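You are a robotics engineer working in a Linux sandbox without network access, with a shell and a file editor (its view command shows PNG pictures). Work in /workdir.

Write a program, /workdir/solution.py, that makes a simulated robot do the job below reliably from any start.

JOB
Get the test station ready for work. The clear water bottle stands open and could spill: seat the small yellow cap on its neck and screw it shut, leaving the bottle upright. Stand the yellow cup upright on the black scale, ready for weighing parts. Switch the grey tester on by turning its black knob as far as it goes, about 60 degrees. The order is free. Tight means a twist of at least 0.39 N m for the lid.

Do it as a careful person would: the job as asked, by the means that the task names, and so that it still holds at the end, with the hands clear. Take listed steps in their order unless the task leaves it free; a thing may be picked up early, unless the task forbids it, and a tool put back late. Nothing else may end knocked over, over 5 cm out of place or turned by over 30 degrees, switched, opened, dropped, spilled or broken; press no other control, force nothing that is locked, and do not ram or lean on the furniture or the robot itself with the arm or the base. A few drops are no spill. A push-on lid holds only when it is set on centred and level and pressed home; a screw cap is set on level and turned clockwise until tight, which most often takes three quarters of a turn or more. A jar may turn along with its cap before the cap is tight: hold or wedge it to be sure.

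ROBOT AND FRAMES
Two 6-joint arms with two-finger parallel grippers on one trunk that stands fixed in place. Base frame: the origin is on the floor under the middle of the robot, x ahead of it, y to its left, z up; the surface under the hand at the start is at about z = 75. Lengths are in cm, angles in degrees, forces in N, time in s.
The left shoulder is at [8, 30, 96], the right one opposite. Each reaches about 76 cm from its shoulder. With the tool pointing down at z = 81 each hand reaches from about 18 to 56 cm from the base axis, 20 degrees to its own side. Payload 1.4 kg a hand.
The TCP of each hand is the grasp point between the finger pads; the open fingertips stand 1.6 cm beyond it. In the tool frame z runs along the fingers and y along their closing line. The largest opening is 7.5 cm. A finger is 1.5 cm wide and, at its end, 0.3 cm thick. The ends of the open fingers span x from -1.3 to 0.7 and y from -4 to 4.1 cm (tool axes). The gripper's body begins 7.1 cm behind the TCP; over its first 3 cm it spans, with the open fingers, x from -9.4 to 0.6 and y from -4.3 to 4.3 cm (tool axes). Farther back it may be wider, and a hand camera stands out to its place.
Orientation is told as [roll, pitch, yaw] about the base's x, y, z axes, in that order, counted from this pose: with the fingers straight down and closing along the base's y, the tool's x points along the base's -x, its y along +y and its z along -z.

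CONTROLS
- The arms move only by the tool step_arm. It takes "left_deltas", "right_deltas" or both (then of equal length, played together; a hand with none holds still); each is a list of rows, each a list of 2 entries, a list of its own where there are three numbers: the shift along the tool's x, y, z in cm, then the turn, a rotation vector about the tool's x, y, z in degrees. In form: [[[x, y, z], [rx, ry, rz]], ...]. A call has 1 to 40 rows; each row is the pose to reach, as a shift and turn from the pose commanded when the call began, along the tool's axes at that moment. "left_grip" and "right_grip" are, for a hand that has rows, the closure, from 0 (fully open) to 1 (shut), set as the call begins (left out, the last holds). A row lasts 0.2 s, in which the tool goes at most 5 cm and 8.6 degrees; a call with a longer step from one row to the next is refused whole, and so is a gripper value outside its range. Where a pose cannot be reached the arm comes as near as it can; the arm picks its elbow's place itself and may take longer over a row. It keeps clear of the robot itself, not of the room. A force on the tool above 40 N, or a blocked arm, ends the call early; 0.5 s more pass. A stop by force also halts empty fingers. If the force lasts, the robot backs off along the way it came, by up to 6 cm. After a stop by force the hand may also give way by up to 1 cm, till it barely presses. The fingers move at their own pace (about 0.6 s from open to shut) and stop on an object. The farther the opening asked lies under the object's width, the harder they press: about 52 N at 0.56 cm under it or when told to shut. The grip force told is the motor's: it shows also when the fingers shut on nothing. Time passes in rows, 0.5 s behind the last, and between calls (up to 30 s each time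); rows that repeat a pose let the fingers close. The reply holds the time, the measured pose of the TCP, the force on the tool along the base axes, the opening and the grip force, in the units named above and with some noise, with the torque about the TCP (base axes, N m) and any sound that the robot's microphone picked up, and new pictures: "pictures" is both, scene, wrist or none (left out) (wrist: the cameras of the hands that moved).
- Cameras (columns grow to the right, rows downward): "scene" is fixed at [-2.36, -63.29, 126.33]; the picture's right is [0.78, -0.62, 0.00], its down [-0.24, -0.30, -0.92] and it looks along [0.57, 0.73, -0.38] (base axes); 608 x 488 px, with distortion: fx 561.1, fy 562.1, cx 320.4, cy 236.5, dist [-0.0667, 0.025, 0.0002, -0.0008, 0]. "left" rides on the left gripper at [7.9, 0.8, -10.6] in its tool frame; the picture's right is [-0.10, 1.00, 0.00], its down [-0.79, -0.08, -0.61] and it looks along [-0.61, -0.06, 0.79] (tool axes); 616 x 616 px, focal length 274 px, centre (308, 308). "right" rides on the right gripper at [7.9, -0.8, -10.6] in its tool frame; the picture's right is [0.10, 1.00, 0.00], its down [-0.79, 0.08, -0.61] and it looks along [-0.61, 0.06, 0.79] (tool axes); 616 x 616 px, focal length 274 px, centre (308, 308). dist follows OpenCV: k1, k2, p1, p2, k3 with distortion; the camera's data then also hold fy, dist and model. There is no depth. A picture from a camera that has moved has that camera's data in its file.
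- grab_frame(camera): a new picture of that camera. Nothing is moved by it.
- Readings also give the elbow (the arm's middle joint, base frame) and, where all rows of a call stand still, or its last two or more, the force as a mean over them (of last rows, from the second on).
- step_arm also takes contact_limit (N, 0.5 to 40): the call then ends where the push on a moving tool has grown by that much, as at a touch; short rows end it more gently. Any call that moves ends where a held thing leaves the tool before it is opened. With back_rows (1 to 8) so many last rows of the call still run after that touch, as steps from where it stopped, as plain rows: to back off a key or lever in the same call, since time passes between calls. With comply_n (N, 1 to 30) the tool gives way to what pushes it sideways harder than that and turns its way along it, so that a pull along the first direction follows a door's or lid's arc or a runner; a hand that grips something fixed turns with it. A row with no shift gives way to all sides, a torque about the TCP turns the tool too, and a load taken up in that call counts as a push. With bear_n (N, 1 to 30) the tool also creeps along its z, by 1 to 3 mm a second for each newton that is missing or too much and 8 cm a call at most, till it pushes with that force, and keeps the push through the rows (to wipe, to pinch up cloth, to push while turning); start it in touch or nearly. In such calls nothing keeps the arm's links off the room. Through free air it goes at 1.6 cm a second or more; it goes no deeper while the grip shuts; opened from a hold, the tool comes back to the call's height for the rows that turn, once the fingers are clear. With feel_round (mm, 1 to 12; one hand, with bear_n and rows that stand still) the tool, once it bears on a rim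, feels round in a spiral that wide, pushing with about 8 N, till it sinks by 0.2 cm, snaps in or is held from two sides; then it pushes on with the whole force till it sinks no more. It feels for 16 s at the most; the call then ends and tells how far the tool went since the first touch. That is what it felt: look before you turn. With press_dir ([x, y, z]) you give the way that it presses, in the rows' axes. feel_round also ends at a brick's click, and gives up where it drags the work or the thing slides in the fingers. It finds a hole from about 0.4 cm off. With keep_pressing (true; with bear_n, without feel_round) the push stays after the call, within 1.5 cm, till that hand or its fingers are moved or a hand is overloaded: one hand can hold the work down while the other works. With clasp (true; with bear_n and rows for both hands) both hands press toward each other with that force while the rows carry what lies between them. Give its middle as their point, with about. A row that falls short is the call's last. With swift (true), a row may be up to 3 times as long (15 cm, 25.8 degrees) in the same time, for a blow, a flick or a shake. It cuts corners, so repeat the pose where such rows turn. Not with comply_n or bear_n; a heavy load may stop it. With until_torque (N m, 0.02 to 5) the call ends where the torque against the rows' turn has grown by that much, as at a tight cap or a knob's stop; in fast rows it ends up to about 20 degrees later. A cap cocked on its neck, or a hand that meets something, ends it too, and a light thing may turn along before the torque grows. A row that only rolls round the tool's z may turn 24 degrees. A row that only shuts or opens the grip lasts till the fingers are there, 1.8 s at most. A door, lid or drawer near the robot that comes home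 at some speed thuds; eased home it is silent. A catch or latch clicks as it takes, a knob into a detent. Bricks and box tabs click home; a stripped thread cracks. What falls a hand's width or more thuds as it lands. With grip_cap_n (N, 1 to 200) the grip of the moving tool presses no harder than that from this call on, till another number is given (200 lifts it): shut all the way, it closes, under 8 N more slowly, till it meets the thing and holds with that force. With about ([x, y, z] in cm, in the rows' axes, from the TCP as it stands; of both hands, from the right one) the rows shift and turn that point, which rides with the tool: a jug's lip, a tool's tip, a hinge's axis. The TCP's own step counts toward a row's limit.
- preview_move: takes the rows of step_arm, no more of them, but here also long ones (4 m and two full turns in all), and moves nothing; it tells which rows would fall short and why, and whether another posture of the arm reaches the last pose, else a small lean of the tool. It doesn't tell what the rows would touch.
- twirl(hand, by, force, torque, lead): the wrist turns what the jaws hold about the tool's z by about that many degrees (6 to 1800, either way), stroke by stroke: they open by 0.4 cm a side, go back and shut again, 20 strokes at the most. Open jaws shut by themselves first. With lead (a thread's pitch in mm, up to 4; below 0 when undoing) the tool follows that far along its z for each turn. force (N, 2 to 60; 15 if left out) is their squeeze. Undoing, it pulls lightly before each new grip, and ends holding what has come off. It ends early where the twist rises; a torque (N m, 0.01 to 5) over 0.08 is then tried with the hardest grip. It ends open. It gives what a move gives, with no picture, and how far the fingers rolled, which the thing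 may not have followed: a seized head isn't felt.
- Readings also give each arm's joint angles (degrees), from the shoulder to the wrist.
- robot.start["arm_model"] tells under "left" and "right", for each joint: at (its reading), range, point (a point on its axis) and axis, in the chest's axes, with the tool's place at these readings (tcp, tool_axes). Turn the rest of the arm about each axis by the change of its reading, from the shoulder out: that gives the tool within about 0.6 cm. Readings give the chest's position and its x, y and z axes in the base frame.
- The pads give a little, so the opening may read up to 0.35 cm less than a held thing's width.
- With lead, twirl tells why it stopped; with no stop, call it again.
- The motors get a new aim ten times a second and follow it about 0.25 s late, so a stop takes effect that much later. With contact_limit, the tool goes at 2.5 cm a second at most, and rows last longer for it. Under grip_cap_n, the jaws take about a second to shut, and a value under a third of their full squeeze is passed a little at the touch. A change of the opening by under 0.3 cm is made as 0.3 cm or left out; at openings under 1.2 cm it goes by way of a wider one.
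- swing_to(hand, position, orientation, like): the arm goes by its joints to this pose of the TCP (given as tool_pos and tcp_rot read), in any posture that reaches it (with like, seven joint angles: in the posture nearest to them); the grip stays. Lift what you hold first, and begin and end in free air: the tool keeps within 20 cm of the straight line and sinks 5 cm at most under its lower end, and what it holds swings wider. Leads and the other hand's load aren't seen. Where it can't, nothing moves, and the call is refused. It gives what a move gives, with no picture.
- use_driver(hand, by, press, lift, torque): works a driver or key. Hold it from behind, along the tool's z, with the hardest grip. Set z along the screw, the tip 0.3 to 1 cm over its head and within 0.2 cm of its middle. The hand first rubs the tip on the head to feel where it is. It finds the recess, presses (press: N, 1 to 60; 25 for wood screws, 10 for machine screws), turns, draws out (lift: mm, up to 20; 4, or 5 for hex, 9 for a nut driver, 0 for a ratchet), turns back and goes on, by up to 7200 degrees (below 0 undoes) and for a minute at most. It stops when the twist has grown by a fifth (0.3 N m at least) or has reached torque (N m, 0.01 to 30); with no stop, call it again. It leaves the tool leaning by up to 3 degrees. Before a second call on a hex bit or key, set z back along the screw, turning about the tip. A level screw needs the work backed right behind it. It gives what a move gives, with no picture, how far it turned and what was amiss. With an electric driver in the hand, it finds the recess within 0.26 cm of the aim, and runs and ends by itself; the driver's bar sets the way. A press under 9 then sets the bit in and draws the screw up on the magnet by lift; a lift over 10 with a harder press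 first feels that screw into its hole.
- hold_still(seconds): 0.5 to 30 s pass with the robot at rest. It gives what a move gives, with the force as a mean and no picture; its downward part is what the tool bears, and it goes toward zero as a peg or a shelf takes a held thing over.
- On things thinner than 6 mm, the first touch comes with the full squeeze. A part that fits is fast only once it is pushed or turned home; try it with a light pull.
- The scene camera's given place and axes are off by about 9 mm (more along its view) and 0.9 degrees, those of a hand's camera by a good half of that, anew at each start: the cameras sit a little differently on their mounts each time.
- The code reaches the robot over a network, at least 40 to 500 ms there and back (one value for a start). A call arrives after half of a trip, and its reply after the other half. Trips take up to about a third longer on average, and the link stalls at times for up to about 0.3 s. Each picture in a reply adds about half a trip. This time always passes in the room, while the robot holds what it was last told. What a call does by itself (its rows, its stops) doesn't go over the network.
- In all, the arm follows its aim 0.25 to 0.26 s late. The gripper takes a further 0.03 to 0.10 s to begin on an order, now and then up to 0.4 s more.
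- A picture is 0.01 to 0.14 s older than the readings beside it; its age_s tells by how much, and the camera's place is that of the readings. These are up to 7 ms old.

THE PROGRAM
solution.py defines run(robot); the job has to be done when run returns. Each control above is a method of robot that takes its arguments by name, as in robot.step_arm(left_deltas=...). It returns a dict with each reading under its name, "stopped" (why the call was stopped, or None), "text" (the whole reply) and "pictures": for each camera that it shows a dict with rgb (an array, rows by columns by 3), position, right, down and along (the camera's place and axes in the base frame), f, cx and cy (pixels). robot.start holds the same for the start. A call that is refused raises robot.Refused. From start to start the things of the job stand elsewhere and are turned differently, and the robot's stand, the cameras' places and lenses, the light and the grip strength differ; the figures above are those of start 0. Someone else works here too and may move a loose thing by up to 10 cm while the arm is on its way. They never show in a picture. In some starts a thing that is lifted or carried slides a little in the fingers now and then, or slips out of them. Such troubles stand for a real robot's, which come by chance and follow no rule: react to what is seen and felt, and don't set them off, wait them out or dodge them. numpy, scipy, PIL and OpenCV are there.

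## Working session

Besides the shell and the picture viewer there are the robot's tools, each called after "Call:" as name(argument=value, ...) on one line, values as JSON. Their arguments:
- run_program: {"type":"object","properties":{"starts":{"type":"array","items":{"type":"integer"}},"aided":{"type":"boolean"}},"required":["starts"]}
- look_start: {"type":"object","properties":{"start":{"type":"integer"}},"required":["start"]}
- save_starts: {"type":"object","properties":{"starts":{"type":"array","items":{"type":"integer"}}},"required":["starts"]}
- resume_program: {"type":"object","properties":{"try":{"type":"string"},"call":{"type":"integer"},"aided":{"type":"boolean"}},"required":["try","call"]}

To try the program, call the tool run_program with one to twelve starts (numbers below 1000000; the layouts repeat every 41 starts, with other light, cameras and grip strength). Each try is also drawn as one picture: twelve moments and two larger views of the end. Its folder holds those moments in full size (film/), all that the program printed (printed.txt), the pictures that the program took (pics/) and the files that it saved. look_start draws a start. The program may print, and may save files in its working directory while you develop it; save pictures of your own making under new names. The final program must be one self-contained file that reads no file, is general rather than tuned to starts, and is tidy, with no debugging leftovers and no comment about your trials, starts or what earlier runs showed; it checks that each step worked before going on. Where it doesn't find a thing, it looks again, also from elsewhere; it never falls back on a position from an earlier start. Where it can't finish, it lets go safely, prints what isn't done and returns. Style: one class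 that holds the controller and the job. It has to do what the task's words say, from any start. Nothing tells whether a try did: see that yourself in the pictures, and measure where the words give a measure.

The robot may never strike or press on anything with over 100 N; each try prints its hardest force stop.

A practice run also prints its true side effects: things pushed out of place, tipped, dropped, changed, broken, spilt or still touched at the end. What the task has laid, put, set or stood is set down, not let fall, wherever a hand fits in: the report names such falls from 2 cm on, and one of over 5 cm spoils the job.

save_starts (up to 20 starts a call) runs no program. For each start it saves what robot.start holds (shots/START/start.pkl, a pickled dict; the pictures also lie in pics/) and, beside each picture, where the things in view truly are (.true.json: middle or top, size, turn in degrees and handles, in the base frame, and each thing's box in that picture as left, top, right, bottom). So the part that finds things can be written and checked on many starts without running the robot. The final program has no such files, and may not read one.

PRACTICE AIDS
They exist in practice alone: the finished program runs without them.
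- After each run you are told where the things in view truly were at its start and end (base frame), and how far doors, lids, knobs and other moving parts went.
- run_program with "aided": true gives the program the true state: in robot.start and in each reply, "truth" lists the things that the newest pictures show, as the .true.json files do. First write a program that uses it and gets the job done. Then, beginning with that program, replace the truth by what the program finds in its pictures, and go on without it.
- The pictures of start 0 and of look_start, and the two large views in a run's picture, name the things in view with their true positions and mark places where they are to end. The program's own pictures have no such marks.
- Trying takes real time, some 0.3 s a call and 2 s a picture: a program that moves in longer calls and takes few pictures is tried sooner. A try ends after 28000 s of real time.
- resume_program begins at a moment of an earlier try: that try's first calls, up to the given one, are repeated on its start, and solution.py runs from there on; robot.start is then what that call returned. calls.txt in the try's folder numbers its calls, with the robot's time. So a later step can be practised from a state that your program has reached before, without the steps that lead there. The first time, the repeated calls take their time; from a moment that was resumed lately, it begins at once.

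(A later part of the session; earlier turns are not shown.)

```bash
cd /workdir; cat src/a_geom.py src/b_see.py
```

```text
"""Caps the water bottle, stands the cup on the scale and switches the tester on."""
import contextlib
import itertools

import cv2
import numpy as np
from scipy.ndimage import map_coordinates
from scipy.sparse.csgraph import dijkstra
from scipy.spatial.transform import Rotation

# Lengths are in cm, angles in degrees, forces in N.
SIDE = {"left": 1, "right": -1}
OTHER = {"left": "right", "right": "left"}
TABLE = 75.0
UP = np.array([0.0, 0.0, 1.0])

# An arm's joints in the order: base yaw, shoulder, elbow, wrist pitch, wrist yaw, roll.
UPPER_ARM, FOREARM, WRIST_LINK = 26.4, np.array([24.5, 0.0, 6.0]), 7.4
TCP_FROM_WRIST = np.array([4.4, 0.0, 16.63])
JOINT_LOW = np.array([-140.0, -80.0, 31.0, -85.0, -85.0, -114.0])
JOINT_HIGH = np.array([140.0, 112.0, 165.0, 85.0, 85.0, 114.0])
JOINT_SPARE = np.array([6.0, 5.0, 1.5, 2.0, 2.0, 3.0])  # what a move may take beyond the range that is planned with
STIFFNESS = np.array([1.4, 1.4, 1.4, 0.6, 0.6, 0.6])  # N m for each degree that a joint is held back
TOOL_DOWN = np.diag([-1.0, 1.0, -1.0])
TOOL_ON_WRIST = np.array([[0.0, 0.0, 1.0], [0.0, 1.0, 0.0], [-1.0, 0.0, 0.0]])

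# Spheres that fill the hand, as tool x, y, z and radius; a finger's y counts from its pad.
FINGER = np.array(
    [(x, r, z, r) for z, r, xs in (
        (1.25, 0.35, (0.3, -0.6)), (0.1, 0.4, (0.3, -0.8, -1.9)), (-1.5, 0.55, (0.15, -1.8, -3.6)),
        (-3.2, 0.9, (-0.2, -2.7, -5.2)), (-5.3, 1.3, (-0.6, -3.0, -5.5, -8.1))) for x in xs])
HAND_BODY = np.array(
    [(x, y, -8.2, 1.7) for x in (-1.0, -4.4, -7.8) for y in (-2.8, 0.0, 2.8)]
    + [(-4.4, 0.0, z, 3.2) for z in (-11.5, -15.0, -18.0)]
    + [(8.0, 0.8, -10.9, 1.6), (5.0, 0.5, -12.0, 1.1), (2.0, 0.2, -12.5, 1.1)])


def norm(v, **options):
    return np.linalg.norm(v, axis=-1, **options)


def unit(v):
    return v / (norm(v, keepdims=True) + 1e-12)


def wrap(angle):
    return (angle + 180.0) % 360.0 - 180.0


def bearing(v):
    return np.degrees(np.arctan2(v[..., 1], v[..., 0]))


def about(axis, angle):
    """Rotation matrices about the x, y or z axis (0, 1, 2) for any array of angles."""
    angle = np.radians(angle)
    i, j = (axis + 1) % 3, (axis + 2) % 3
    out = np.zeros(np.shape(angle) + (3, 3))
    out[..., axis, axis] = 1.0
    out[..., i, i] = out[..., j, j] = np.cos(angle)
    out[..., j, i] = np.sin(angle)
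    out[..., i, j] = -np.sin(angle)
    return out


def rotation(vector):
    return Rotation.from_rotvec(np.array(vector, float), degrees=True).as_matrix()


def rotvec(matrix):
    return Rotation.from_matrix(matrix).as_rotvec(degrees=True)


def flip(matrix):
    return np.swapaxes(matrix, -1, -2)


def facing(heading, pitch, roll=0.0):
    """The tool leaning by pitch from straight down toward heading, rolled about its own z."""
    return about(2, heading) @ about(1, -np.asarray(pitch, float)) @ TOOL_DOWN @ about(2, roll)


def axes_of(poses):
    """A pose is the TCP's x, y, z with the tool's heading, pitch and roll."""
    return facing(poses[..., 3], poses[..., 4], poses[..., 5])


def pose_of(tcp, axes):
    """A tool that leans backward has a pitch below zero rather than a roll of half a turn."""
    heading, pitch = bearing(axes[:, 2]), np.degrees(np.arccos(np.clip(-axes[2, 2], -1, 1)))
    roll = bearing(facing(heading, pitch).T @ axes[:, 0])
    return np.r_[tcp, heading, pitch, roll] if abs(roll) < 135 else np.r_[tcp, wrap(heading + 180), -pitch, wrap(roll + 180)]


def posed(point, angles, tool_point=(0.0, 0.0, 0.0)):
    """The poses with these headings, pitches and rolls that put a point of the tool on a point in the room."""
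    angles = np.asarray(angles, float)
    axes = facing(angles[..., 0], angles[..., 1], angles[..., 2])
    tcp = point - (axes @ np.asarray(tool_point)[..., None])[..., 0]
    return np.concatenate([tcp, np.broadcast_to(angles, tcp.shape)], -1)


def shifted(poses, shift):
    shift = np.asarray(shift, float)
    return poses + np.concatenate([shift, np.zeros_like(shift)], -1)


def placed(grasp, foot, heading):
    """The poses with these headings in which a hand has this grasp of a round thing standing at foot."""
    heading = np.asarray(heading, float)
    tcp = foot + about(2, heading) @ grasp[:3]
    return np.concatenate([tcp, np.broadcast_to(grasp[3:] + heading[..., None] * [1, 0, 0], tcp.shape)], -1)


def grasp_of(pose, foot):
    """A grasp is the hand's pose as seen from the thing's foot, with the heading taken out."""
    return np.r_[(pose[:3] - foot) @ about(2, pose[3]), 0.0, pose[4:]]


def change(start, goal):
    step = goal - start
    return np.concatenate([step[..., :3], wrap(step[..., 3:])], -1)


def span(step):
    """The length of a change of pose, with four degrees for a centimetre."""
    return norm(step * [1, 1, 1, 0.25, 0.25, 0.25])


def arm_base(hand):
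    return np.array([6.0, 30.0 * SIDE[hand], 96.0])


def forward(hand, q):
    """The TCP, the tool's axes and the points of the arm for any array of joint angles."""
    frame = about(2, q[..., 0])
    shoulder = arm_base(hand) + 2.0 * frame[..., 0]
    frame = frame @ about(1, q[..., 1])
    elbow = shoulder + UPPER_ARM * frame[..., 2]
    frame = frame @ about(1, q[..., 2] - 90.0)
    knuckle = elbow + frame @ FOREARM
    frame = frame @ about(1, q[..., 3])
    wrist = knuckle + WRIST_LINK * frame[..., 0]
    axes = frame @ about(2, q[..., 4]) @ about(0, q[..., 5]) @ TOOL_ON_WRIST
    return wrist + axes @ TCP_FROM_WRIST, axes, (shoulder, elbow, knuckle, wrist, wrist + 4.5 * frame[..., 2])


def inverse(hand, tcp, axes):
    """Joint angles for any array of poses; beyond its length the arm points there with too straight an elbow."""
    wrist = tcp - axes @ TCP_FROM_WRIST - arm_base(hand)
    yaw = bearing(wrist)
    local = about(2, -yaw) @ axes @ TOOL_ON_WRIST.T
    dip = np.arctan2(-local[..., 2, 0], local[..., 0, 0])
    out = norm(wrist[..., :2]) - 2.0 - WRIST_LINK * np.cos(dip)
    rise = wrist[..., 2] + WRIST_LINK * np.sin(dip)
    fore = norm(FOREARM)
    cos_bend = np.clip((out ** 2 + rise ** 2 - UPPER_ARM ** 2 - fore ** 2) / (2 * UPPER_ARM * fore), -1, 0.985)
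    bend = np.arccos(cos_bend)
    shoulder = np.degrees(np.arctan2(out, rise) - np.arctan2(fore * np.sin(bend), UPPER_ARM + fore * cos_bend))
    elbow = np.degrees(bend + np.arctan2(FOREARM[2], FOREARM[0]))
    return np.stack([yaw, shoulder, elbow, wrap(np.degrees(dip) - shoulder - elbow + 90.0),
                     np.degrees(np.arcsin(np.clip(local[..., 1, 0], -1, 1))),
                     np.degrees(np.arctan2(-local[..., 1, 2], local[..., 1, 1]))], -1)


def joint_slack(q):
    return np.minimum(q - JOINT_LOW, JOINT_HIGH - q).min(-1)


def dead_band(q):
    """How far each joint trails its aim; the shoulder's friction grows with the arm's reach."""
    tcp, _, (shoulder, elbow, _, wrist, _) = forward("left", q)
    load = norm((elbow + 1.5 * wrist + 0.5 * tcp - 3 * shoulder)[:2]) / 150
    return np.array([0.18, max(0.45, 1.5 * load - 0.2), 0.5, 0.3, 0.32, 0.29])


def box_distance(points, origin, heading, low, high):
    local = (points - origin) @ about(2, heading)
    beyond = np.maximum(np.array(low) - local, local - np.array(high))
    return norm(np.maximum(beyond, 0)) + np.minimum(beyond.max(-1), 0)


def post_distance(points, foot, radius, height):
    beyond = np.stack([norm(points[..., :2] - foot[:2]) - radius, points[..., 2] - foot[2] - height], -1)
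    return norm(np.maximum(beyond, 0)) + np.minimum(beyond.max(-1), 0)


# The left hand camera's nominal mount and the open gripper's edges that it sees (tool frame).
# The right hand is the mirror image of the left.
FOCAL, CENTRE, PIXELS = 274.5, 307.5, 616
LENS_PLACE = np.array([8.0, 0.8, -10.63])
LENS_AXES = Rotation.from_matrix(
    [[-0.097, -0.787, -0.609], [0.995, -0.077, -0.060], [0.0, -0.612, 0.791]]).as_matrix()
GRIPPER_EDGES = np.array([
    [-0.35, -3.65, 1.42, -6.08, -4.03, -4.69], [0.72, -4.0, 1.31, 0.69, -4.48, -1.13],
    [0.71, -4.51, -1.3, 0.72, -6.2, -5.36], [0.7, -6.24, -5.47, 0.7, -6.26, -6.15],
    [0.11, -6.21, -6.26, -4.86, -6.2, -6.25], [-0.58, 3.73, 1.25, -4.69, 3.98, -3.28],
    [0.69, 4.11, 1.24, 0.71, 4.53, -1.15], [0.75, 4.59, -1.47, 0.72, 6.02, -4.88],
    [0.57, 6.2, -5.2, 0.58, 6.22, -6.92], [0.74, 6.3, -6.95, -3.32, 6.34, -6.92],
    [0.8, 0.95, -6.46, 0.79, 2.75, -6.45], [-0.07, 0.19, -6.46, 0.46, 0.27, -7.34],
    [0.07, -2.19, -7.11, 0.03, 0.39, -7.1], [-3.16, -3.66, -8.63, -9.25, -3.74, -8.59],
    [-1.79, 3.72, -8.63, -8.06, 3.72, -8.63], [0.61, -4.24, 1.7, 0.77, -3.88, 1.37],
    [0.3, 4.2, 2.16, 0.62, 4.05, 1.58]]).reshape(-1, 2, 3)

# Sizes of the things, from the middle of their foot. The tester's origin lies under its knob
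# and the scale's under its middle; their x points away from the user.
CAP_RADIUS, CAP_HEIGHT = 1.55, 1.35
CUP_FOOT, CUP_RIM, CUP_HEIGHT = 2.88, 3.69, 10.1
BOTTLE_RADIUS, BOTTLE_HEIGHT = 3.25, 21.3
RING_RADIUS, RING_FOOT, RING_TOP = 1.53, 19.95, 20.3
SCALE_HEIGHT, PAN_MIDDLE = 1.8, np.array([1.9, 0.0, 1.8])
KNOB_HEIGHT = 4.0
YELLOW, BRIGHT, DARK, ANY = range(4)


def lathe(*profile):
    """Points of a body of revolution, from pairs of radius and height."""
    turn = np.linspace(0, 2 * np.pi, 72, endpoint=False)
    return np.vstack([np.c_[r * np.cos(turn), r * np.sin(turn), np.full(72, z)] for r, z in profile])


def block(xs, ys, zs):
    return np.array(list(itertools.product(xs, ys, zs)), float)


def part(points, contrast, count, least, keep="all", halo=0.0):
    """A convex piece whose outline shows by a contrast at the least share of so many points.

    keep tells which stretch of the outline counts, halo by how many pixels blur widens it.
    """
    return {"points": points, "contrast": contrast, "count": count, "least": least, "keep": keep, "halo": halo}


RING = lathe((RING_RADIUS, RING_FOOT), (RING_RADIUS, RING_TOP))
SHAPES = {
    "tester": [part(block((-6.7, -2.29), (-1.88, 3.72), (0.89,)), YELLOW, 20, 0.75),
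               part(block((-6.7, -2.29), (4.69, 10.32), (0.89,)), YELLOW, 20, 0.75),
               part(block((0.12,), (-3.4, 11.82), (0.97, 7.3)), BRIGHT, 32, 0.65, "front"),
               part(lathe((1.16, 0.0))[:, ::-1] + [-0.03, 0.0, KNOB_HEIGHT], DARK, 12, 0.0, "front")],
    "scale": [part(block((-9.8, -7.4), (-3.0, 3.0), (1.9,)), BRIGHT, 24, 0.8, halo=0.35),
              part(np.vstack([lathe((2.0, 1.72)) + corner for corner in block((-8.92, 8.92), (-6.45, 6.45), (0.0,))]),
                   ANY, 40, 0.6, halo=0.35)],
    "cup": [part(lathe((2.63, 0.0), (CUP_FOOT, 0.25), (CUP_RIM, CUP_HEIGHT)), YELLOW, 60, 0.82, halo=0.25)],
    "bottle": [part(RING, YELLOW, 48, 0.8, "collar", halo=1.0),
               part(lathe((BOTTLE_RADIUS, 6.9), (BOTTLE_RADIUS, 11.3)), ANY, 64, 0.55, "sides", halo=0.2),
               part(lathe((BOTTLE_RADIUS, 6.78)), ANY, 24, 0.4, "near")],
    "neck": [part(RING, YELLOW, 64, 0.75, "collar", halo=0.5)],
    "cap": [part(lathe((CAP_RADIUS, 0.0), (CAP_RADIUS, 1.23), (1.45, CAP_HEIGHT)), YELLOW, 40, 0.9)],
}


def project(view, points):
    local = (points - view["place"]) @ view["axes"]
    return CENTRE + FOCAL * local[..., :2] / np.maximum(local[..., 2:], 0.5)


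def cast(view, pixels, height):
    """Where the rays through these pixels meet a level plane (far off if they never do)."""
    rays = np.concatenate([(pixels - CENTRE) / FOCAL, np.ones(pixels.shape[:-1] + (1,))], -1) @ view["axes"].T
    reach = (height - view["place"][2]) / np.where(rays[..., 2:] == 0, 1e-9, rays[..., 2:])
    return view["place"] + rays * np.where(reach > 0, reach, 1e4)


def sample(image, pixels, order=1):
    return map_coordinates(image, [pixels[..., 1], pixels[..., 0]], order=order, mode="nearest")


def in_sight(view, pixels):
    inside = np.all((pixels > 3) & (pixels < PIXELS - 4), -1)
    return inside & (sample(view["hidden"], pixels, 0) == 0)


def peak_offsets(response, offsets):
    """The strength and the sub-pixel place of the highest peak in each row."""
    top = response.max(1, keepdims=True)
    near = abs(offsets - offsets[response.argmax(1)][:, None]) < 2
    weight = np.maximum(response - 0.7 * top, 0) * near
    return top[:, 0], weight @ offsets / (weight.sum(1) + 1e-9)


def fit_mount(hand, images):
    """The place and axes of a hand's camera in its tool frame, from the gripper's own edges."""
    tensor = 0.0
    for image in images:
        level = cv2.GaussianBlur(np.log(np.float32(image[:, ::SIDE[hand]]) + 12), (0, 0), 0.8)
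        gx, gy = cv2.Sobel(level, -1, 1, 0) / 8, cv2.Sobel(level, -1, 0, 1) / 8
        terms = np.dstack([(gx * gx).sum(2), (gx * gy).sum(2), (gy * gy).sum(2)])
        size = np.sqrt(terms[..., :1] + terms[..., 2:] + 1e-9)
        tensor = tensor + terms / (size * (0.06 + size)) / len(images)

    def strength(field, pixels, normal, order):
        xx, xy, yy = (sample(field[..., k], pixels, order) for k in range(3))
        return xx * normal[..., 0] ** 2 + 2 * xy * normal[..., 0] * normal[..., 1] + yy * normal[..., 1] ** 2

    counts = [8] * 15 + [2, 2]
    edges = np.repeat(GRIPPER_EDGES, counts, 0)
    along = np.concatenate([(np.arange(n) + 0.5) / n for n in counts])[:, None]
    points = edges[:, 0] + along * (edges[:, 1] - edges[:, 0])
    view = {"place": LENS_PLACE, "axes": LENS_AXES}
    normal = unit(project(view, edges[:, 1]) - project(view, edges[:, 0]))[:, ::-1] * [1, -1]
    shifts = block(*[np.arange(-1.95, 2, 0.15)] * 3)
    shifts = shifts[norm(shifts) < 2.2]
    score = strength(cv2.GaussianBlur(tensor, (0, 0), 2.5), project(view, points - shifts[:, None]), normal, 0)
    error = np.r_[0.0, 0.0, 0.0, shifts[score.mean(1).argmax()]]

    def seen(e):
        return project({"place": LENS_PLACE + e[3:], "axes": rotation(e[:3]) @ LENS_AXES}, points)

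    for width in (7, 5, 3, 2, 2):
        offsets = np.arange(-width, width + 0.1, 0.25)
        pixels = seen(error)
        top, gap = peak_offsets(
            strength(tensor, pixels[:, None] + offsets[:, None] * normal[:, None], normal[:, None], 1), offsets)
        slope = np.stack([((seen(error + step) - pixels) * normal).sum(1) for step in np.eye(6) * 1e-3], 1) * 1e3
        update = np.zeros(6)
        for _ in range(5):
            weight = (top > 0.2) / (1 + ((gap - slope @ update) * 5 / width) ** 2)
            update = np.linalg.solve(slope.T * weight @ slope + np.eye(6), slope.T * weight @ gap - error)
        error += update
    mirror = np.array([1.0, SIDE[hand], 1.0])
    axes = mirror[:, None] * (rotation(error[:3]) @ LENS_AXES) * [SIDE[hand], 1.0, 1.0]
    return mirror * (LENS_PLACE + error[3:]), axes


def gripper_mask(mount, gap):
    """The pixels that the hand's own fingers and body hide."""
    finger = np.array([[0.8, -0.1, 1.7], [-0.8, -0.1, 1.7], [0.8, 0.5, 1.7], [0.8, 1.0, -1.2], [0.8, 2.7, -5.3],
                       [0.8, 2.7, -7.0], [0.8, -0.1, -7.0], [-9.4, -0.1, -6.0], [-9.4, 2.7, -7.0]])
    bodies = [(finger + [0, gap / 2, 0]) * [1, side, 1] for side in (-1, 1)]
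    bodies.append(block((0.9, -9.4), (-4.4, 4.4), (-6.3, -12.5)))
    mask = np.zeros((PIXELS, PIXELS), np.uint8)
    for body in bodies:
        pixels = project({"place": mount[0], "axes": mount[1]}, body)
        cv2.fillConvexPoly(mask, cv2.convexHull(np.int32(pixels)), 1)
    return cv2.dilate(mask, np.ones((5, 5)))


def picture_layers(rgb):
    """The colours and the layers in which the things stand out."""
    colour = cv2.GaussianBlur(np.float32(rgb), (0, 0), 0.7)
    grey = colour.mean(2)
    yellow = colour[..., :2].min(2) - colour[..., 2]
    return {"colour": colour, "grey": grey, "yellowness": yellow / (grey + 15),
            "layers": (yellow - 0.1 * colour[..., 2], grey + colour[..., 0] - colour[..., 2], -grey)}


def outline(view, parts, foot, axes):
    """Points along the outlines of a thing's parts, with their outward normals and part numbers."""
    found = []
    toward = view["place"] - foot
    for index, piece in enumerate(parts):
        points = foot + piece["points"] @ axes.T
        if ((points - view["place"]) @ view["axes"][:, 2]).min() < 2:
            continue
        if piece["keep"] == "front" and unit(toward) @ axes[:, 0] > -0.3:
            continue
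        if piece["keep"] == "collar" and unit(view["place"] - points.mean(0)) @ axes[:, 2] < -0.15:
            continue
        corners = points[cv2.convexHull(np.float32(project(view, points)), returnPoints=False)[:, 0]]
        corners = np.vstack([corners, corners[:1]])
        sides = np.diff(project(view, corners), axis=0)
        run = np.r_[0, np.cumsum(norm(sides))]
        at = (np.arange(piece["count"]) + 0.5) * run[-1] / piece["count"]
        k = np.clip(np.searchsorted(run, at) - 1, 0, len(sides) - 1)
        chord = corners[k + 1] - corners[k]
        spots = corners[k] + ((at - run[k]) / (norm(sides)[k] + 1e-9))[:, None] * chord
        keep = np.ones(len(spots), bool)
        if piece["keep"] in ("near", "collar"):
            keep = ((spots - foot) @ axes)[:, :2] @ unit((toward @ axes)[:2]) > -0.2
        elif piece["keep"] == "sides":
            keep = abs(unit(chord) @ axes[:, 2]) > 0.9
        found.append((spots[keep], unit(sides[k])[keep, ::-1] * [1, -1], np.full(keep.sum(), index)))
    if not found:
        return np.zeros((0, 3)), np.zeros((0, 2)), np.zeros(0, int)
    return tuple(np.concatenate(column) for column in zip(*found))


def contrast(view, kinds, inner, outer, order):
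    """How well each pair of pixels shows the kind of edge that is looked for there."""
    out = np.zeros(inner.shape[:-1])
    for kind in set(kinds):
        rows = kinds == kind
        layers = view["layers"][kind:kind + 1] or [view["colour"][..., k] for k in range(3)]
        steps = np.stack([sample(one, inner[rows], order) - sample(one, outer[rows], order) for one in layers], -1)
        out[rows] = steps[..., 0] if kind != ANY else 0.6 * norm(steps) + 2 * abs(steps[..., 1] - steps[..., 0])
    return out


def pixel_slope(view, points, normal):
    """How far each point's image moves along its normal for a shift of the point."""
    local = (points - view["place"]) @ view["axes"]
    slope = np.c_[normal, -(normal * local[:, :2]).sum(1) / local[:, 2]] * FOCAL / local[:, 2:]
    return slope @ view["axes"].T


def fit_shape(view, parts, foot, axes, spread=1.2, give=(3.0, 3.0, 6.0), pinned=False):
    """Moves a thing's outline onto the picture's edges; give is how readily it turns about x, y, z.

    A pinned thing shifts only up and down the picture.
    """
    points, normal, index = outline(view, parts, foot, axes)
    if in_sight(view, project(view, points)).sum() < 10:
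        return None
    contrasts, halos = (np.array([piece[key] for piece in parts]) for key in ("contrast", "halo"))
    ray = points.mean(0) - view["place"]
    across = unit(np.cross(ray, view["axes"][:, 1]))
    grid = np.linspace(-spread, spread, 11)
    ways = np.array([np.cross(unit(ray), across), across, unit(ray)])
    shifts = (block(grid, (0,), (0,)) if pinned else block(grid, grid, grid[1::2] * 2)) @ ways
    pixels = project(view, points[:, None] + shifts)
    reach = np.clip(0.12 * spread * FOCAL / norm(ray), 1.5, 4.0) * normal[:, None]
    score = np.clip(contrast(view, contrasts[index], pixels - reach, pixels + reach, 0), 0, 40)
    score = np.where(in_sight(view, pixels), score, 10).mean(0) - 0.3 * norm(shifts) / spread
    foot, first_axes = foot + shifts[score.argmax()], axes
    stiffness = np.diag(np.r_[1 / np.radians(give), 0.5, 0.5, 0.5] ** 2) * 0.25
    stiffness[3:, 3:] += 1e4 * pinned * ways[1:].T @ ways[1:]
    for width in (5.0, 4.0, 3.0, 2.0, 2.0):
        points, normal, index = outline(view, parts, foot, axes)
        pixels = project(view, points)
        shown = in_sight(view, pixels)
        if shown.sum() < 10:
            return None
        offsets = np.arange(-width, width + 0.1, 0.25)
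        line = pixels[:, None] + offsets[:, None] * normal[:, None]
        top, gap = peak_offsets(
            contrast(view, contrasts[index], line - normal[:, None], line + normal[:, None], 1), offsets)
        sharp = shown & (top > 5 + 0.08 * sample(view["grey"], pixels)) & (abs(gap) < width - 0.4)
        gap, middle = gap - halos[index], points.mean(0)
        slope = pixel_slope(view, points, normal)
        slope = np.c_[np.cross(points - middle, slope), slope]
        turned, update = np.r_[np.radians(rotvec(axes @ first_axes.T)), 0, 0, 0], np.zeros(6)
        for _ in range(5):
            weight = sharp / (1 + ((gap - slope @ update) * 3.5 / width) ** 2)
            update = np.linalg.solve(slope.T * weight @ slope + stiffness, slope.T * weight @ gap - stiffness @ turned)
        turn = rotation(np.degrees(update[:3]))
        foot, axes = middle + turn @ (foot - middle) + update[3:], turn @ axes
    good = sharp & (abs(gap - slope @ update) < 0.7 + 8.0 / norm(ray))
    tally = [np.bincount(index[rows], minlength=len(parts)) for rows in (good, shown, slice(None))]
    points = middle + (points - middle) @ turn.T + update[3:]
    if good.sum() < 5:
        return None
    return {"foot": foot, "axes": axes, "support": tally[0] / np.maximum(tally[1], 1),
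            "shown": tally[1] / np.maximum(tally[2], 1), "range": norm(ray),
            "points": ((points - foot) @ axes)[good], "pixels": (pixels + gap[:, None] * normal)[good],
            "normal": normal[good], "part": index[good]}


def blobs(view, mask, least=12):
    """The outer contours of a mask's patches, away from the gripper."""
    contours = cv2.findContours(np.uint8(mask & (view["hidden"] == 0)), cv2.RETR_EXTERNAL, cv2.CHAIN_APPROX_NONE)[0]
    return [np.float64(cv2.convexHull(c)[:, 0]) for c in contours if len(c) >= least]


def area(polygon):
    return cv2.contourArea(cv2.convexHull(np.float32(polygon)))


def round_guesses(view, name):
    """Feet at which the cap, the cup or the bottle's ring would make one of the yellow patches."""
    body = SHAPES[name][0]["points"]
    for patch in blobs(view, view["yellowness"] > 0.3):
        foot = cast(view, (patch.min(0) + patch.max(0)) / 2, TABLE + body[:, 2].mean()) * [1, 1, 0] + TABLE * UP
        if norm(foot - view["place"]) < 75:
            ratio = area(patch) / (area(project(view, foot + body)) + 1)
            if (0.12 if name == "bottle" else 0.45) < ratio < 1.8:
                yield foot, 0.0


def flat_guesses(view, mask, points):
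    """Feet and headings at which a level rectangle of a thing would make one of the mask's patches."""
    width, length = np.ptp(points[:, :2], axis=0)
    for patch in blobs(view, mask, 24):
        flat = cast(view, patch, TABLE + points[0, 2])[:, :2]
        middle, size, angle = cv2.minAreaRect(np.float32(flat))
        sized = 0.7 < max(size) / length < 1.4 and 0.6 < min(size) / width < 1.5
        if sized and area(flat) > 0.7 * np.prod(size) and norm(middle - view["place"][:2]) < 70:
            outward = bearing(np.array(middle))
            heading = outward + (angle + 90 * (size[0] > size[1]) - outward + 90) % 180 - 90
            yield np.r_[middle, TABLE] - about(2, heading) @ points.mean(0) * [1, 1, 0], heading


def guesses(view, name):
    """Rough feet and headings at which the picture may show this thing."""
    if name == "tester":
        pads = [piece["points"] for piece in SHAPES[name][:2]]
        yellow = np.uint8(view["yellowness"] > 0.25)
        yield from flat_guesses(view, cv2.morphologyEx(yellow, cv2.MORPH_CLOSE, np.ones((9, 9))) > 0, np.vstack(pads))
        for pad in pads:
            yield from flat_guesses(view, yellow > 0, pad)
    elif name == "scale":
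        around = cv2.medianBlur(np.uint8(view["grey"]), 61)
        lit = cv2.morphologyEx(np.uint8(view["grey"] > 1.45 * around + 12), cv2.MORPH_CLOSE, np.ones((3, 3)))
        yield from flat_guesses(view, lit > 0, SHAPES[name][0]["points"])
    elif name != "neck":
        yield from round_guesses(view, name)


def trust(name, fit):
    """2 where the edges show a thing beyond doubt, 1 where they only bear out what was expected, else 0."""
    if fit is None:
        return 0
    shown, least = fit["shown"], np.array([piece["least"] for piece in SHAPES[name]])
    spare = np.where(shown < 0.3, 1.0, fit["support"] - least).min()
    partly = shown[0] > 0.55 or shown[1] > 0.85 if name == "bottle" else shown.max() > (0.2 if name == "cup" else 0.4)
    return 2 if shown[:2].min() > 0.55 and spare >= 0 else int(partly and spare >= -0.1)


def cap_gap(view, foot):
    """The clear stretch of neck between the bottle's ring and the cap above it; infinite if either doesn't show."""
    step = 0.04
    front = about(2, np.arange(-14.0, 15, 7)) @ unit((view["place"] - foot) * [1, 1, 0]) * CAP_RADIUS
    pixels = project(view, foot + front[:, None] + np.outer(np.arange(19.0, 24.0, step), UP))
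    yellow = np.median(sample(view["yellowness"], pixels), 0)
    ring, clear, cap = (np.convolve(yellow, np.ones(n) / n, "valid") for n in (10, 3, 28))
    rings, caps = np.triu_indices(len(cap), 12)
    best = (ring[rings] + cap[caps] - 0.5 * clear[caps - 3] + 0.5 * yellow[caps + 1]).argmax()
    shown = min(ring[rings[best]], np.median(yellow[caps[best]:][:28])) > 0.25
    return (caps[best] - rings[best] - 10) * step if shown else np.inf


def cap_shade(view, foot):
    """How much darker the middle of the cap's upper side is than its rim, as it is where that side is open."""
    middle, rim = (sample(view["colour"][..., 0], project(view, foot + lathe((r, CAP_HEIGHT)))) for r in (0.8, 1.38))
    return 1 - np.median(middle) / (np.median(rim) + 1)
```

```bash
cd /workdir; cat src/c_job.py
```

```text
# One estimate holds what is unknown. For each arm: the errors of its six joint readings, the shift of
# its base, and a shift and turn of the hand that hold only near the present posture. For each thing:
# the place of its foot and its heading.
ARM = {"left": np.arange(15), "right": np.arange(15, 30)}
THINGS = ("tester", "scale", "cup", "bottle", "cap")
SLOT = {name: 30 + 4 * k + np.arange(4) for k, name in enumerate(THINGS)}
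SLOT["neck"] = SLOT["bottle"]
JOINT_DOUBT = np.array([0.7, 0.8, 1.0, 3.2, 1.8, 2.6])
LOCAL_DOUBT = np.array([0.12, 0.12, 0.12, 0.3, 0.3, 0.3])

# For each obstacle: the clearance that must be kept, the one that is wished for, and the weight of that wish.
MARGINS = {"table": (0.0, 3.0, 2.0), "stand": (1.5, 4.0, 5.0), "arm": (1.2, 7.0, 15.0), "bottle": (1.3, 6.0, 40.0),
           "cup": (1.0, 5.0, 15.0), "tester": (0.8, 4.0, 10.0), "scale": (0.8, 3.0, 10.0), "cap": (0.3, 2.0, 3.0),
           "unseen bottle": (1.0, 3.0, 5.0), "moved bottle": (-np.inf, 2.0, 0.4), "moved cup": (-np.inf, 2.0, 0.15),
           "joints": (0.0, 10.0, 4.0), "stretch": (-np.inf, 14.0, 10.0), "mount": (0.8, 3.5, 10.0)}
POSTS = {"bottle": ((BOTTLE_RADIUS, 15.5), (2.6, 18.0), (1.6, BOTTLE_HEIGHT + 0.5)),
         "cup": ((CUP_RIM, CUP_HEIGHT),), "cap": ((CAP_RADIUS, CAP_HEIGHT),)}
CUP_FILL = np.array([[3.3, 3.0], [5.5, 3.4], [8.0, 3.8]])
BOXES = {"tester": (((0.1, -3.4, 0), (13, 11.9, 7.5)), ((-0.9, 7.6, 2.7), (0, 9.4, 4.5)), ((-7.5, -3.4, 0), (0, 11.9, 0.9))),
         "scale": (((-11, -8.5, 0), (11, 8.5, 2.1)),)}
CLUTTER_HEIGHT = 14.0

# For each loose thing: the opening to come in with, the least and the most it reads when held, and the squeeze.
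MAX_GAP = 7.5
GRIPS = {"cup": (4.5, 0.08, 2.0, 25.0), "cap": (4.7, 2.8, 3.4, 25.0), "neck": (4.5, 2.8, 3.4, 60.0),
         "bottle": (MAX_GAP, 5.2, 6.8, 42.0)}

# Poses of the left hand that sweep its side of the bench from above the bottle's height.
SURVEY = np.array([[30, 48, 103, 55, 22, 0], [46, 40, 103, 25, 25, 0], [44, 22, 103, -50, 28, 0],
                   [47, 15, 103, -8, 25, 0], [30, 16, 104, -10, 15, 0]], float)
PARKED = np.array([30, 38, 104, 15, 25, 0], float)
MIRROR = {hand: np.array([1, side, 1, side, 1, side]) for hand, side in SIDE.items()}

FINGERTIP = np.array([0.7, 0.0, 1.6])
CAP_SEATED = 20.65
BOTTLE_GRASP = np.array([0.0, 0.0, 11.0, 0.0, 85.0, 0.0])

# The ways in to the things, as shifts from the grasp: ahead, to the left and up.
WAYS = {"cup": np.array([[-1.0, 0.0, 8.0], [0.0, 0.0, 3.5], [0.0, 0.0, 0.0]]),
        "cap": np.array([[-1.0, 0.0, 7.0], [0.0, 0.0, 3.0], [0.0, 0.0, 0.0]]),
        "neck": np.array([[0.0, 0.0, 5.1], [0.0, 0.0, 4.0], [0.0, 0.0, 0.0]]),
        "bottle": np.array([[-12.0, 0.0, 3.0], [-8.5, 0.0, 0.7], [0.0, 0.0, 0.0]])}

# The fingertips' way at the knob: the place in the tester's frame and how far short of it they stand.
PUSH_WAY = np.array([[-0.8, 2.0, 0.0, 6.0], [-0.8, 2.0, 0.0, 2.0], [-0.4, 2.0, 0.0, 0.0], [-0.4, 0.6, 0.0, 0.0],
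                     [-0.4, -0.6, 0.0, 0.0], [-1.4, 0.6, 0.0, 1.0]])

# Push after push: how much farther from the tester's face and how much higher that way runs, and the force.
PUSHES = ((0.05, 0.2, 9.0), (0.25, 0.0, 11.0), (0.1, 0.35, 12.0), (0.4, 0.1, 12.0), (0.0, 0.0, 14.0), (0.2, 0.2, 14.0))

# The cap's way on to the neck: how far ahead of its seat and above it it is, and how far its near edge dips.
SEAT_WAY = ((-1.0, 1.3, 10.0), (-1.0, 0.5, 10.0), (0.7, 0.3, 10.0), (0.6, 0.1, 0.0), (0.0, 0.1, 0.0))
TIGHT = 0.66
RIM_GAP, SEATED_GAP, HOME_GAP = 1.5, 0.8, 0.34
CAP_PITCHES = (18, 30, 42, 48, 52)


def cap_grasp(pitch):
    """The fingertips just above the table on either side of the cap."""
    return posed(np.array([-0.1 - 0.012 * (42 - pitch), 0.0, 0.12]), [0.0, pitch, 0.0], FINGERTIP)


def leaned(grasp, lean):
    """A grasp of the cap with the hand turned about the cap's middle by this rotation vector."""
    middle, turn = CAP_HEIGHT / 2 * UP, rotation(lean)
    return grasp_of(pose_of(middle + turn @ (grasp[:3] - middle), turn @ axes_of(grasp)), np.zeros(3))


def squared(grasp):
    """A grasp of the cap once the fingers have centred it between them and set it square to their pads."""
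    closing = axes_of(grasp)[:, 1]
    grasp = shifted(grasp, (CAP_HEIGHT / 2 * UP - grasp[:3]) @ closing * closing)
    return leaned(grasp, np.degrees(np.cross(closing, unit(closing * [1, 1, 0]))))


def tipping(foot, heading, turn, lift):
    """The poses in which a hand has tipped the cap so far about its closing line and holds it that much higher."""
    return placed(leaned(cap_grasp(CAP_PITCHES[-1]), [0, turn, 0]), foot + lift * UP, heading)


def neck_grasp(pitch):
    """The fingers on either side of the seated cap, reaching down past its edge."""
    return shifted(cap_grasp(pitch), (CAP_SEATED - 1.1) * UP)


def rim_grasp(side, pitch):
    """The fingers pinch the cup's sloping wall on its left (1) or right (-1), one inside and one outside."""
    sin, cos = np.sin(np.radians(pitch)), np.cos(np.radians(pitch))
    depth = min(2.0, 3.4 * cos / sin)
    behind = depth * sin / cos
    ahead = 1.5 * cos + max(depth - 1.5 * sin, 0) * (8.6 * cos - 7.1 * sin) / (8.6 * sin + 7.1 * cos)
    lean = about(0, -4.7 * side)
    axes = lean @ facing(0.0, pitch)
    tip = np.array([0.0, side * (CUP_RIM - 0.2), CUP_HEIGHT]) + lean @ [(behind - ahead) / 2, 0.0, -depth]
    return grasp_of(pose_of(tip - axes @ FINGERTIP, axes), np.zeros(3))


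def way_in(name, poses):
    """For any array of poses at a thing, the poses by which the hand comes in."""
    stops = shifted(poses[..., None, :], WAYS[name] @ flip(about(2, poses[..., 3])))
    if name == "cup":
        # Leaning any farther, the camera would look over the cup.
        stops[..., 0, 4] = np.minimum(stops[..., 0, 4], 60.0)
    return stops


def chosen(plans, complaint):
    """The rest of the plan whose cost, its first entry, is least."""
    cost, *plan = min(plans, key=lambda plan: plan[0], default=[np.inf])
    if np.isinf(cost):
        raise RuntimeError(complaint)
    return plan


class Job:
    """Drives both arms, keeps the estimate of the bench and does the three parts of the job."""

    def __init__(self, robot):
        self.robot = robot
        self.now = robot.start
        self.aim = {hand: self.joints(hand) for hand in SIDE}
        self.trim = {hand: np.zeros((2, 6)) for hand in SIDE}
        self.mount = {hand: (LENS_PLACE * [1, side, 1], LENS_AXES * np.outer([1, side, 1], [side, 1, 1]))
                      for hand, side in SIDE.items()}
        self.held = {hand: None for hand in SIDE}
        self.lifted = {hand: False for hand in SIDE}
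        self.adrift = {hand: False for hand in SIDE}
        self.way_out = {hand: [] for hand in SIDE}
        self.grasp = {}
        self.view = {}
        self.known = {}
        self.first_places = {}
        self.cap_open = False
        self.cap_seated = False
        self.clicks = 0
        self.random = np.random.default_rng(0)
        self.state = np.zeros(30 + 4 * len(THINGS))
        self.doubt = np.zeros((len(self.state),) * 2)
        self.last_posture = dict(self.aim)
        for hand, q in self.aim.items():
            # At rest the TCP is read nearly right, so the base shift all but cancels the joint errors.
            spread = np.diag(np.r_[JOINT_DOUBT, 0.4, 0.4, 0.4, LOCAL_DOUBT])
            spread[6:9, :6] = (forward(hand, q)[0] - forward(hand, q + np.diag(JOINT_DOUBT))[0]).T
            self.doubt[np.ix_(ARM[hand], ARM[hand])] = spread @ spread.T

    # Where the hands and the things are

    def joints(self, hand):
        axes = Rotation.from_euler("xyz", self.now[hand + "_tcp_rot"], degrees=True).as_matrix() @ TOOL_DOWN
        return inverse(hand, np.array(self.now[hand + "_tool_pos"]), axes)

    def gap(self, hand):
        return self.now[hand + "_finger_gap"]

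    def tool(self, hand, q=None, state=None):
        """The true TCP, tool axes and arm points for the given or the present joint readings."""
        error = (self.state if state is None else state)[ARM[hand]]
        tcp, axes, points = forward(hand, (self.joints(hand) if q is None else q) + error[:6])
        shift = error[6:9] + error[9:12]
        return tcp + shift, rotation(error[12:]) @ axes, [point + shift for point in points]

    def solve(self, hand, poses):
        """The joint readings at which the hand truly has these poses."""
        error = self.state[ARM[hand]]
        axes = rotation(-error[12:]) @ axes_of(poses)
        return inverse(hand, poses[..., :3] - error[6:9] - error[9:12], axes) - error[:6]

    def pose(self, hand):
        return pose_of(*self.tool(hand)[:2])

    def camera(self, hand, q=None, state=None):
        tcp, axes, _ = self.tool(hand, q, state)
        return {"place": tcp + axes @ self.mount[hand][0], "axes": axes @ self.mount[hand][1]}

    def foot(self, name):
        return self.state[SLOT[name][:3]]

    def heading(self, name):
        return self.state[SLOT[name][3]]

    def point(self, name, local):
        return self.foot(name) + np.asarray(local) @ about(2, self.heading(name)).T

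    def afresh(self, name, foot, heading, lift):
        """The estimate with all forgotten about one thing but how high it stands."""
        state, doubt, slot = self.state.copy(), self.doubt.copy(), SLOT[name]
        state[slot] = foot[0], foot[1], TABLE + lift, heading
        doubt[slot], doubt[:, slot] = 0.0, 0.0
        doubt[slot, slot] = 100.0, 100.0, 0.07 ** 2, 400.0 * (name in ("tester", "scale"))
        return state, doubt

    def forget(self, name, near):
        """Gives up a thing's place; a search for it will begin near the given one."""
        self.state, self.doubt = self.afresh(name, near, 0.0, 0.0)
        self.known = {other: far for other, far in self.known.items() if SLOT[other] is not SLOT[name]}

    def unsettle(self, name, by):
        """Allows for a thing having slid about so far."""
        self.doubt[SLOT[name][:2], SLOT[name][:2]] += by ** 2

    def loosen(self, hand):
        """Allows for the play in an arm's joints having shifted, as it may after a touch."""
        self.doubt[ARM[hand][9:], ARM[hand][9:]] += LOCAL_DOUBT ** 2

    def fuse(self, hand, name, fit, state, doubt):
        """A Kalman update from a thing's edges: its misfit, the new estimate and the new doubt."""
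        q, slot = self.joints(hand), SLOT[name]

        def misfit(x):
            points = x[slot[:3]] + fit["points"] @ about(2, x[slot[3]]).T
            return ((project(self.camera(hand, q, x), points) - fit["pixels"]) * fit["normal"]).sum(1)

        count = len(fit["part"])
        noise = 0.3 * max(1.0, count / 16) * np.eye(count) + 0.1 * (fit["part"] == fit["part"][:, None])
        # The ends of the ring lie in shade, most of all under the cap, so its width says little about its range.
        size_doubt = (0.12 if self.cap_seated else 0.02) * (name == "neck")
        sight = fit["foot"] + fit["points"].mean(0) - self.camera(hand)["place"]
        slope, best = np.zeros((count, len(state))), state
        for _ in range(3):
            base = misfit(best)
            for k in np.r_[ARM[hand], slot]:
                slope[:, k] = (misfit(best + 1e-3 * (np.arange(len(state)) == k)) - base) * 1e3
            surprise = slope @ (best - state) - base
            size = slope[:, slot[:3]] @ sight * size_doubt
            weights = np.linalg.inv(slope @ doubt @ slope.T + noise + np.outer(size, size))
            gain = doubt @ slope.T @ weights
            best = state + gain @ surprise
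        doubt = doubt - gain @ slope @ doubt
        return surprise @ weights @ surprise, best, (doubt + doubt.T) / 2

    def sightings(self, view, name):
        """Fits of a thing: first where it is expected, then wherever else it may show."""
        if name in self.known and self.believable(view, name, self.foot(name)):
            for spread in (0.6, 2.0):
                fit = fit_shape(view, SHAPES[name], self.foot(name), about(2, self.heading(name)), spread)
                if trust(name, fit):
                    yield fit
        for foot, heading in guesses(view, name):
            nearer = norm(foot - view["place"]) < self.known.get(name, np.inf)
            if (nearer or norm(foot - self.foot(name)) < 15) and self.believable(view, name, foot):
                fit = fit_shape(view, SHAPES[name], foot, about(2, heading))
                if trust(name, fit) == 2:
                    yield fit

    def accept(self, hand, name, fit):
        """Takes a fit into the estimate if it agrees with it; only one beyond doubt may show a free thing moved."""
        lift = SCALE_HEIGHT * (name in ("cup", "cap") and self.on_scale(fit["foot"], 0.0))
        moved = self.fuse(hand, name, fit, *self.afresh(name, fit["foot"], bearing(fit["axes"][:, 0]), lift))
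        unmoved = self.fuse(hand, name, fit, self.state, self.doubt) if name in self.known else (np.inf,)
        agrees = unmoved[0] < moved[0] + 7 * trust(name, fit)
        movable = trust(name, fit) == 2 and not (name == "neck" and self.hand_with("bottle"))
        if moved[0] > (30 if name in ("neck", "cap") else 15) * trust(name, fit) or not (agrees or movable):
            return False
        _, self.state, self.doubt = unmoved if agrees else moved
        self.known[name] = min(self.known.get(name, np.inf), fit["range"])
        return True

    def frame(self, hand, rgb):
        """A picture just taken, with the camera's place and the pixels that the hand hides."""
        return dict(picture_layers(rgb), hidden=gripper_mask(self.mount[hand], self.gap(hand)), **self.camera(hand))

    def study(self, hand, rgb, names, wary=False):
        """Improves the estimate from a picture just taken, the sure sightings first, and tells which things it shows."""
        q, local = self.joints(hand), ARM[hand][9:]
        kept = np.exp(-norm(q - self.last_posture[hand]) / 40)
        self.last_posture[hand] = q
        self.state[local] *= kept
        self.doubt[local] *= kept
        self.doubt[:, local] *= kept
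        self.doubt[local, local] += (1 - kept ** 2) * LOCAL_DOUBT ** 2
        view = self.view[hand] = self.frame(hand, rgb)
        seen, unsure = set(), []
        for name in names:
            view.update(self.camera(hand))
            for fit in self.sightings(view, name):
                if trust(name, fit) < 2:
                    unsure.append((name, fit))
                elif self.accept(hand, name, fit):
                    seen.add(name)
                    break
        for name, fit in unsure:
            if not wary and name not in seen and self.accept(hand, name, fit):
                seen.add(name)
        view.update(self.camera(hand))
        return seen

    def on_scale(self, foot, margin):
        return "scale" in self.known and box_distance(
            foot * [1, 1, 0], self.foot("scale"), self.heading("scale"), (-11, -8.5, -200), (11, 8.5, 200)) < -margin

    def bare_spots(self):
        """Places on the bench between those at which the loose things first stood."""
        corners = np.reshape([foot for foot in self.first_places.values() if foot[2] < TABLE + 1], (-1, 3))
        return self.random.dirichlet(np.full(len(corners), 0.3), 80) @ corners

    def believable(self, view, name, foot):
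        """Nothing stands on the tester, and a cap seen through the bottle is not where it seems."""
        if name == "cap" and "bottle" in self.known:
            sight = np.linspace(view["place"], foot + UP, 40)
            if post_distance(sight, self.foot("bottle"), BOTTLE_RADIUS, 17.0).min() < 1.0:
                return False
        return name == "tester" or "tester" not in self.known or box_distance(
            foot * [1, 1, 0], self.foot("tester"), self.heading("tester"), (-7.5, -3.4, -200), (13, 11.8, 200)) > 0
```

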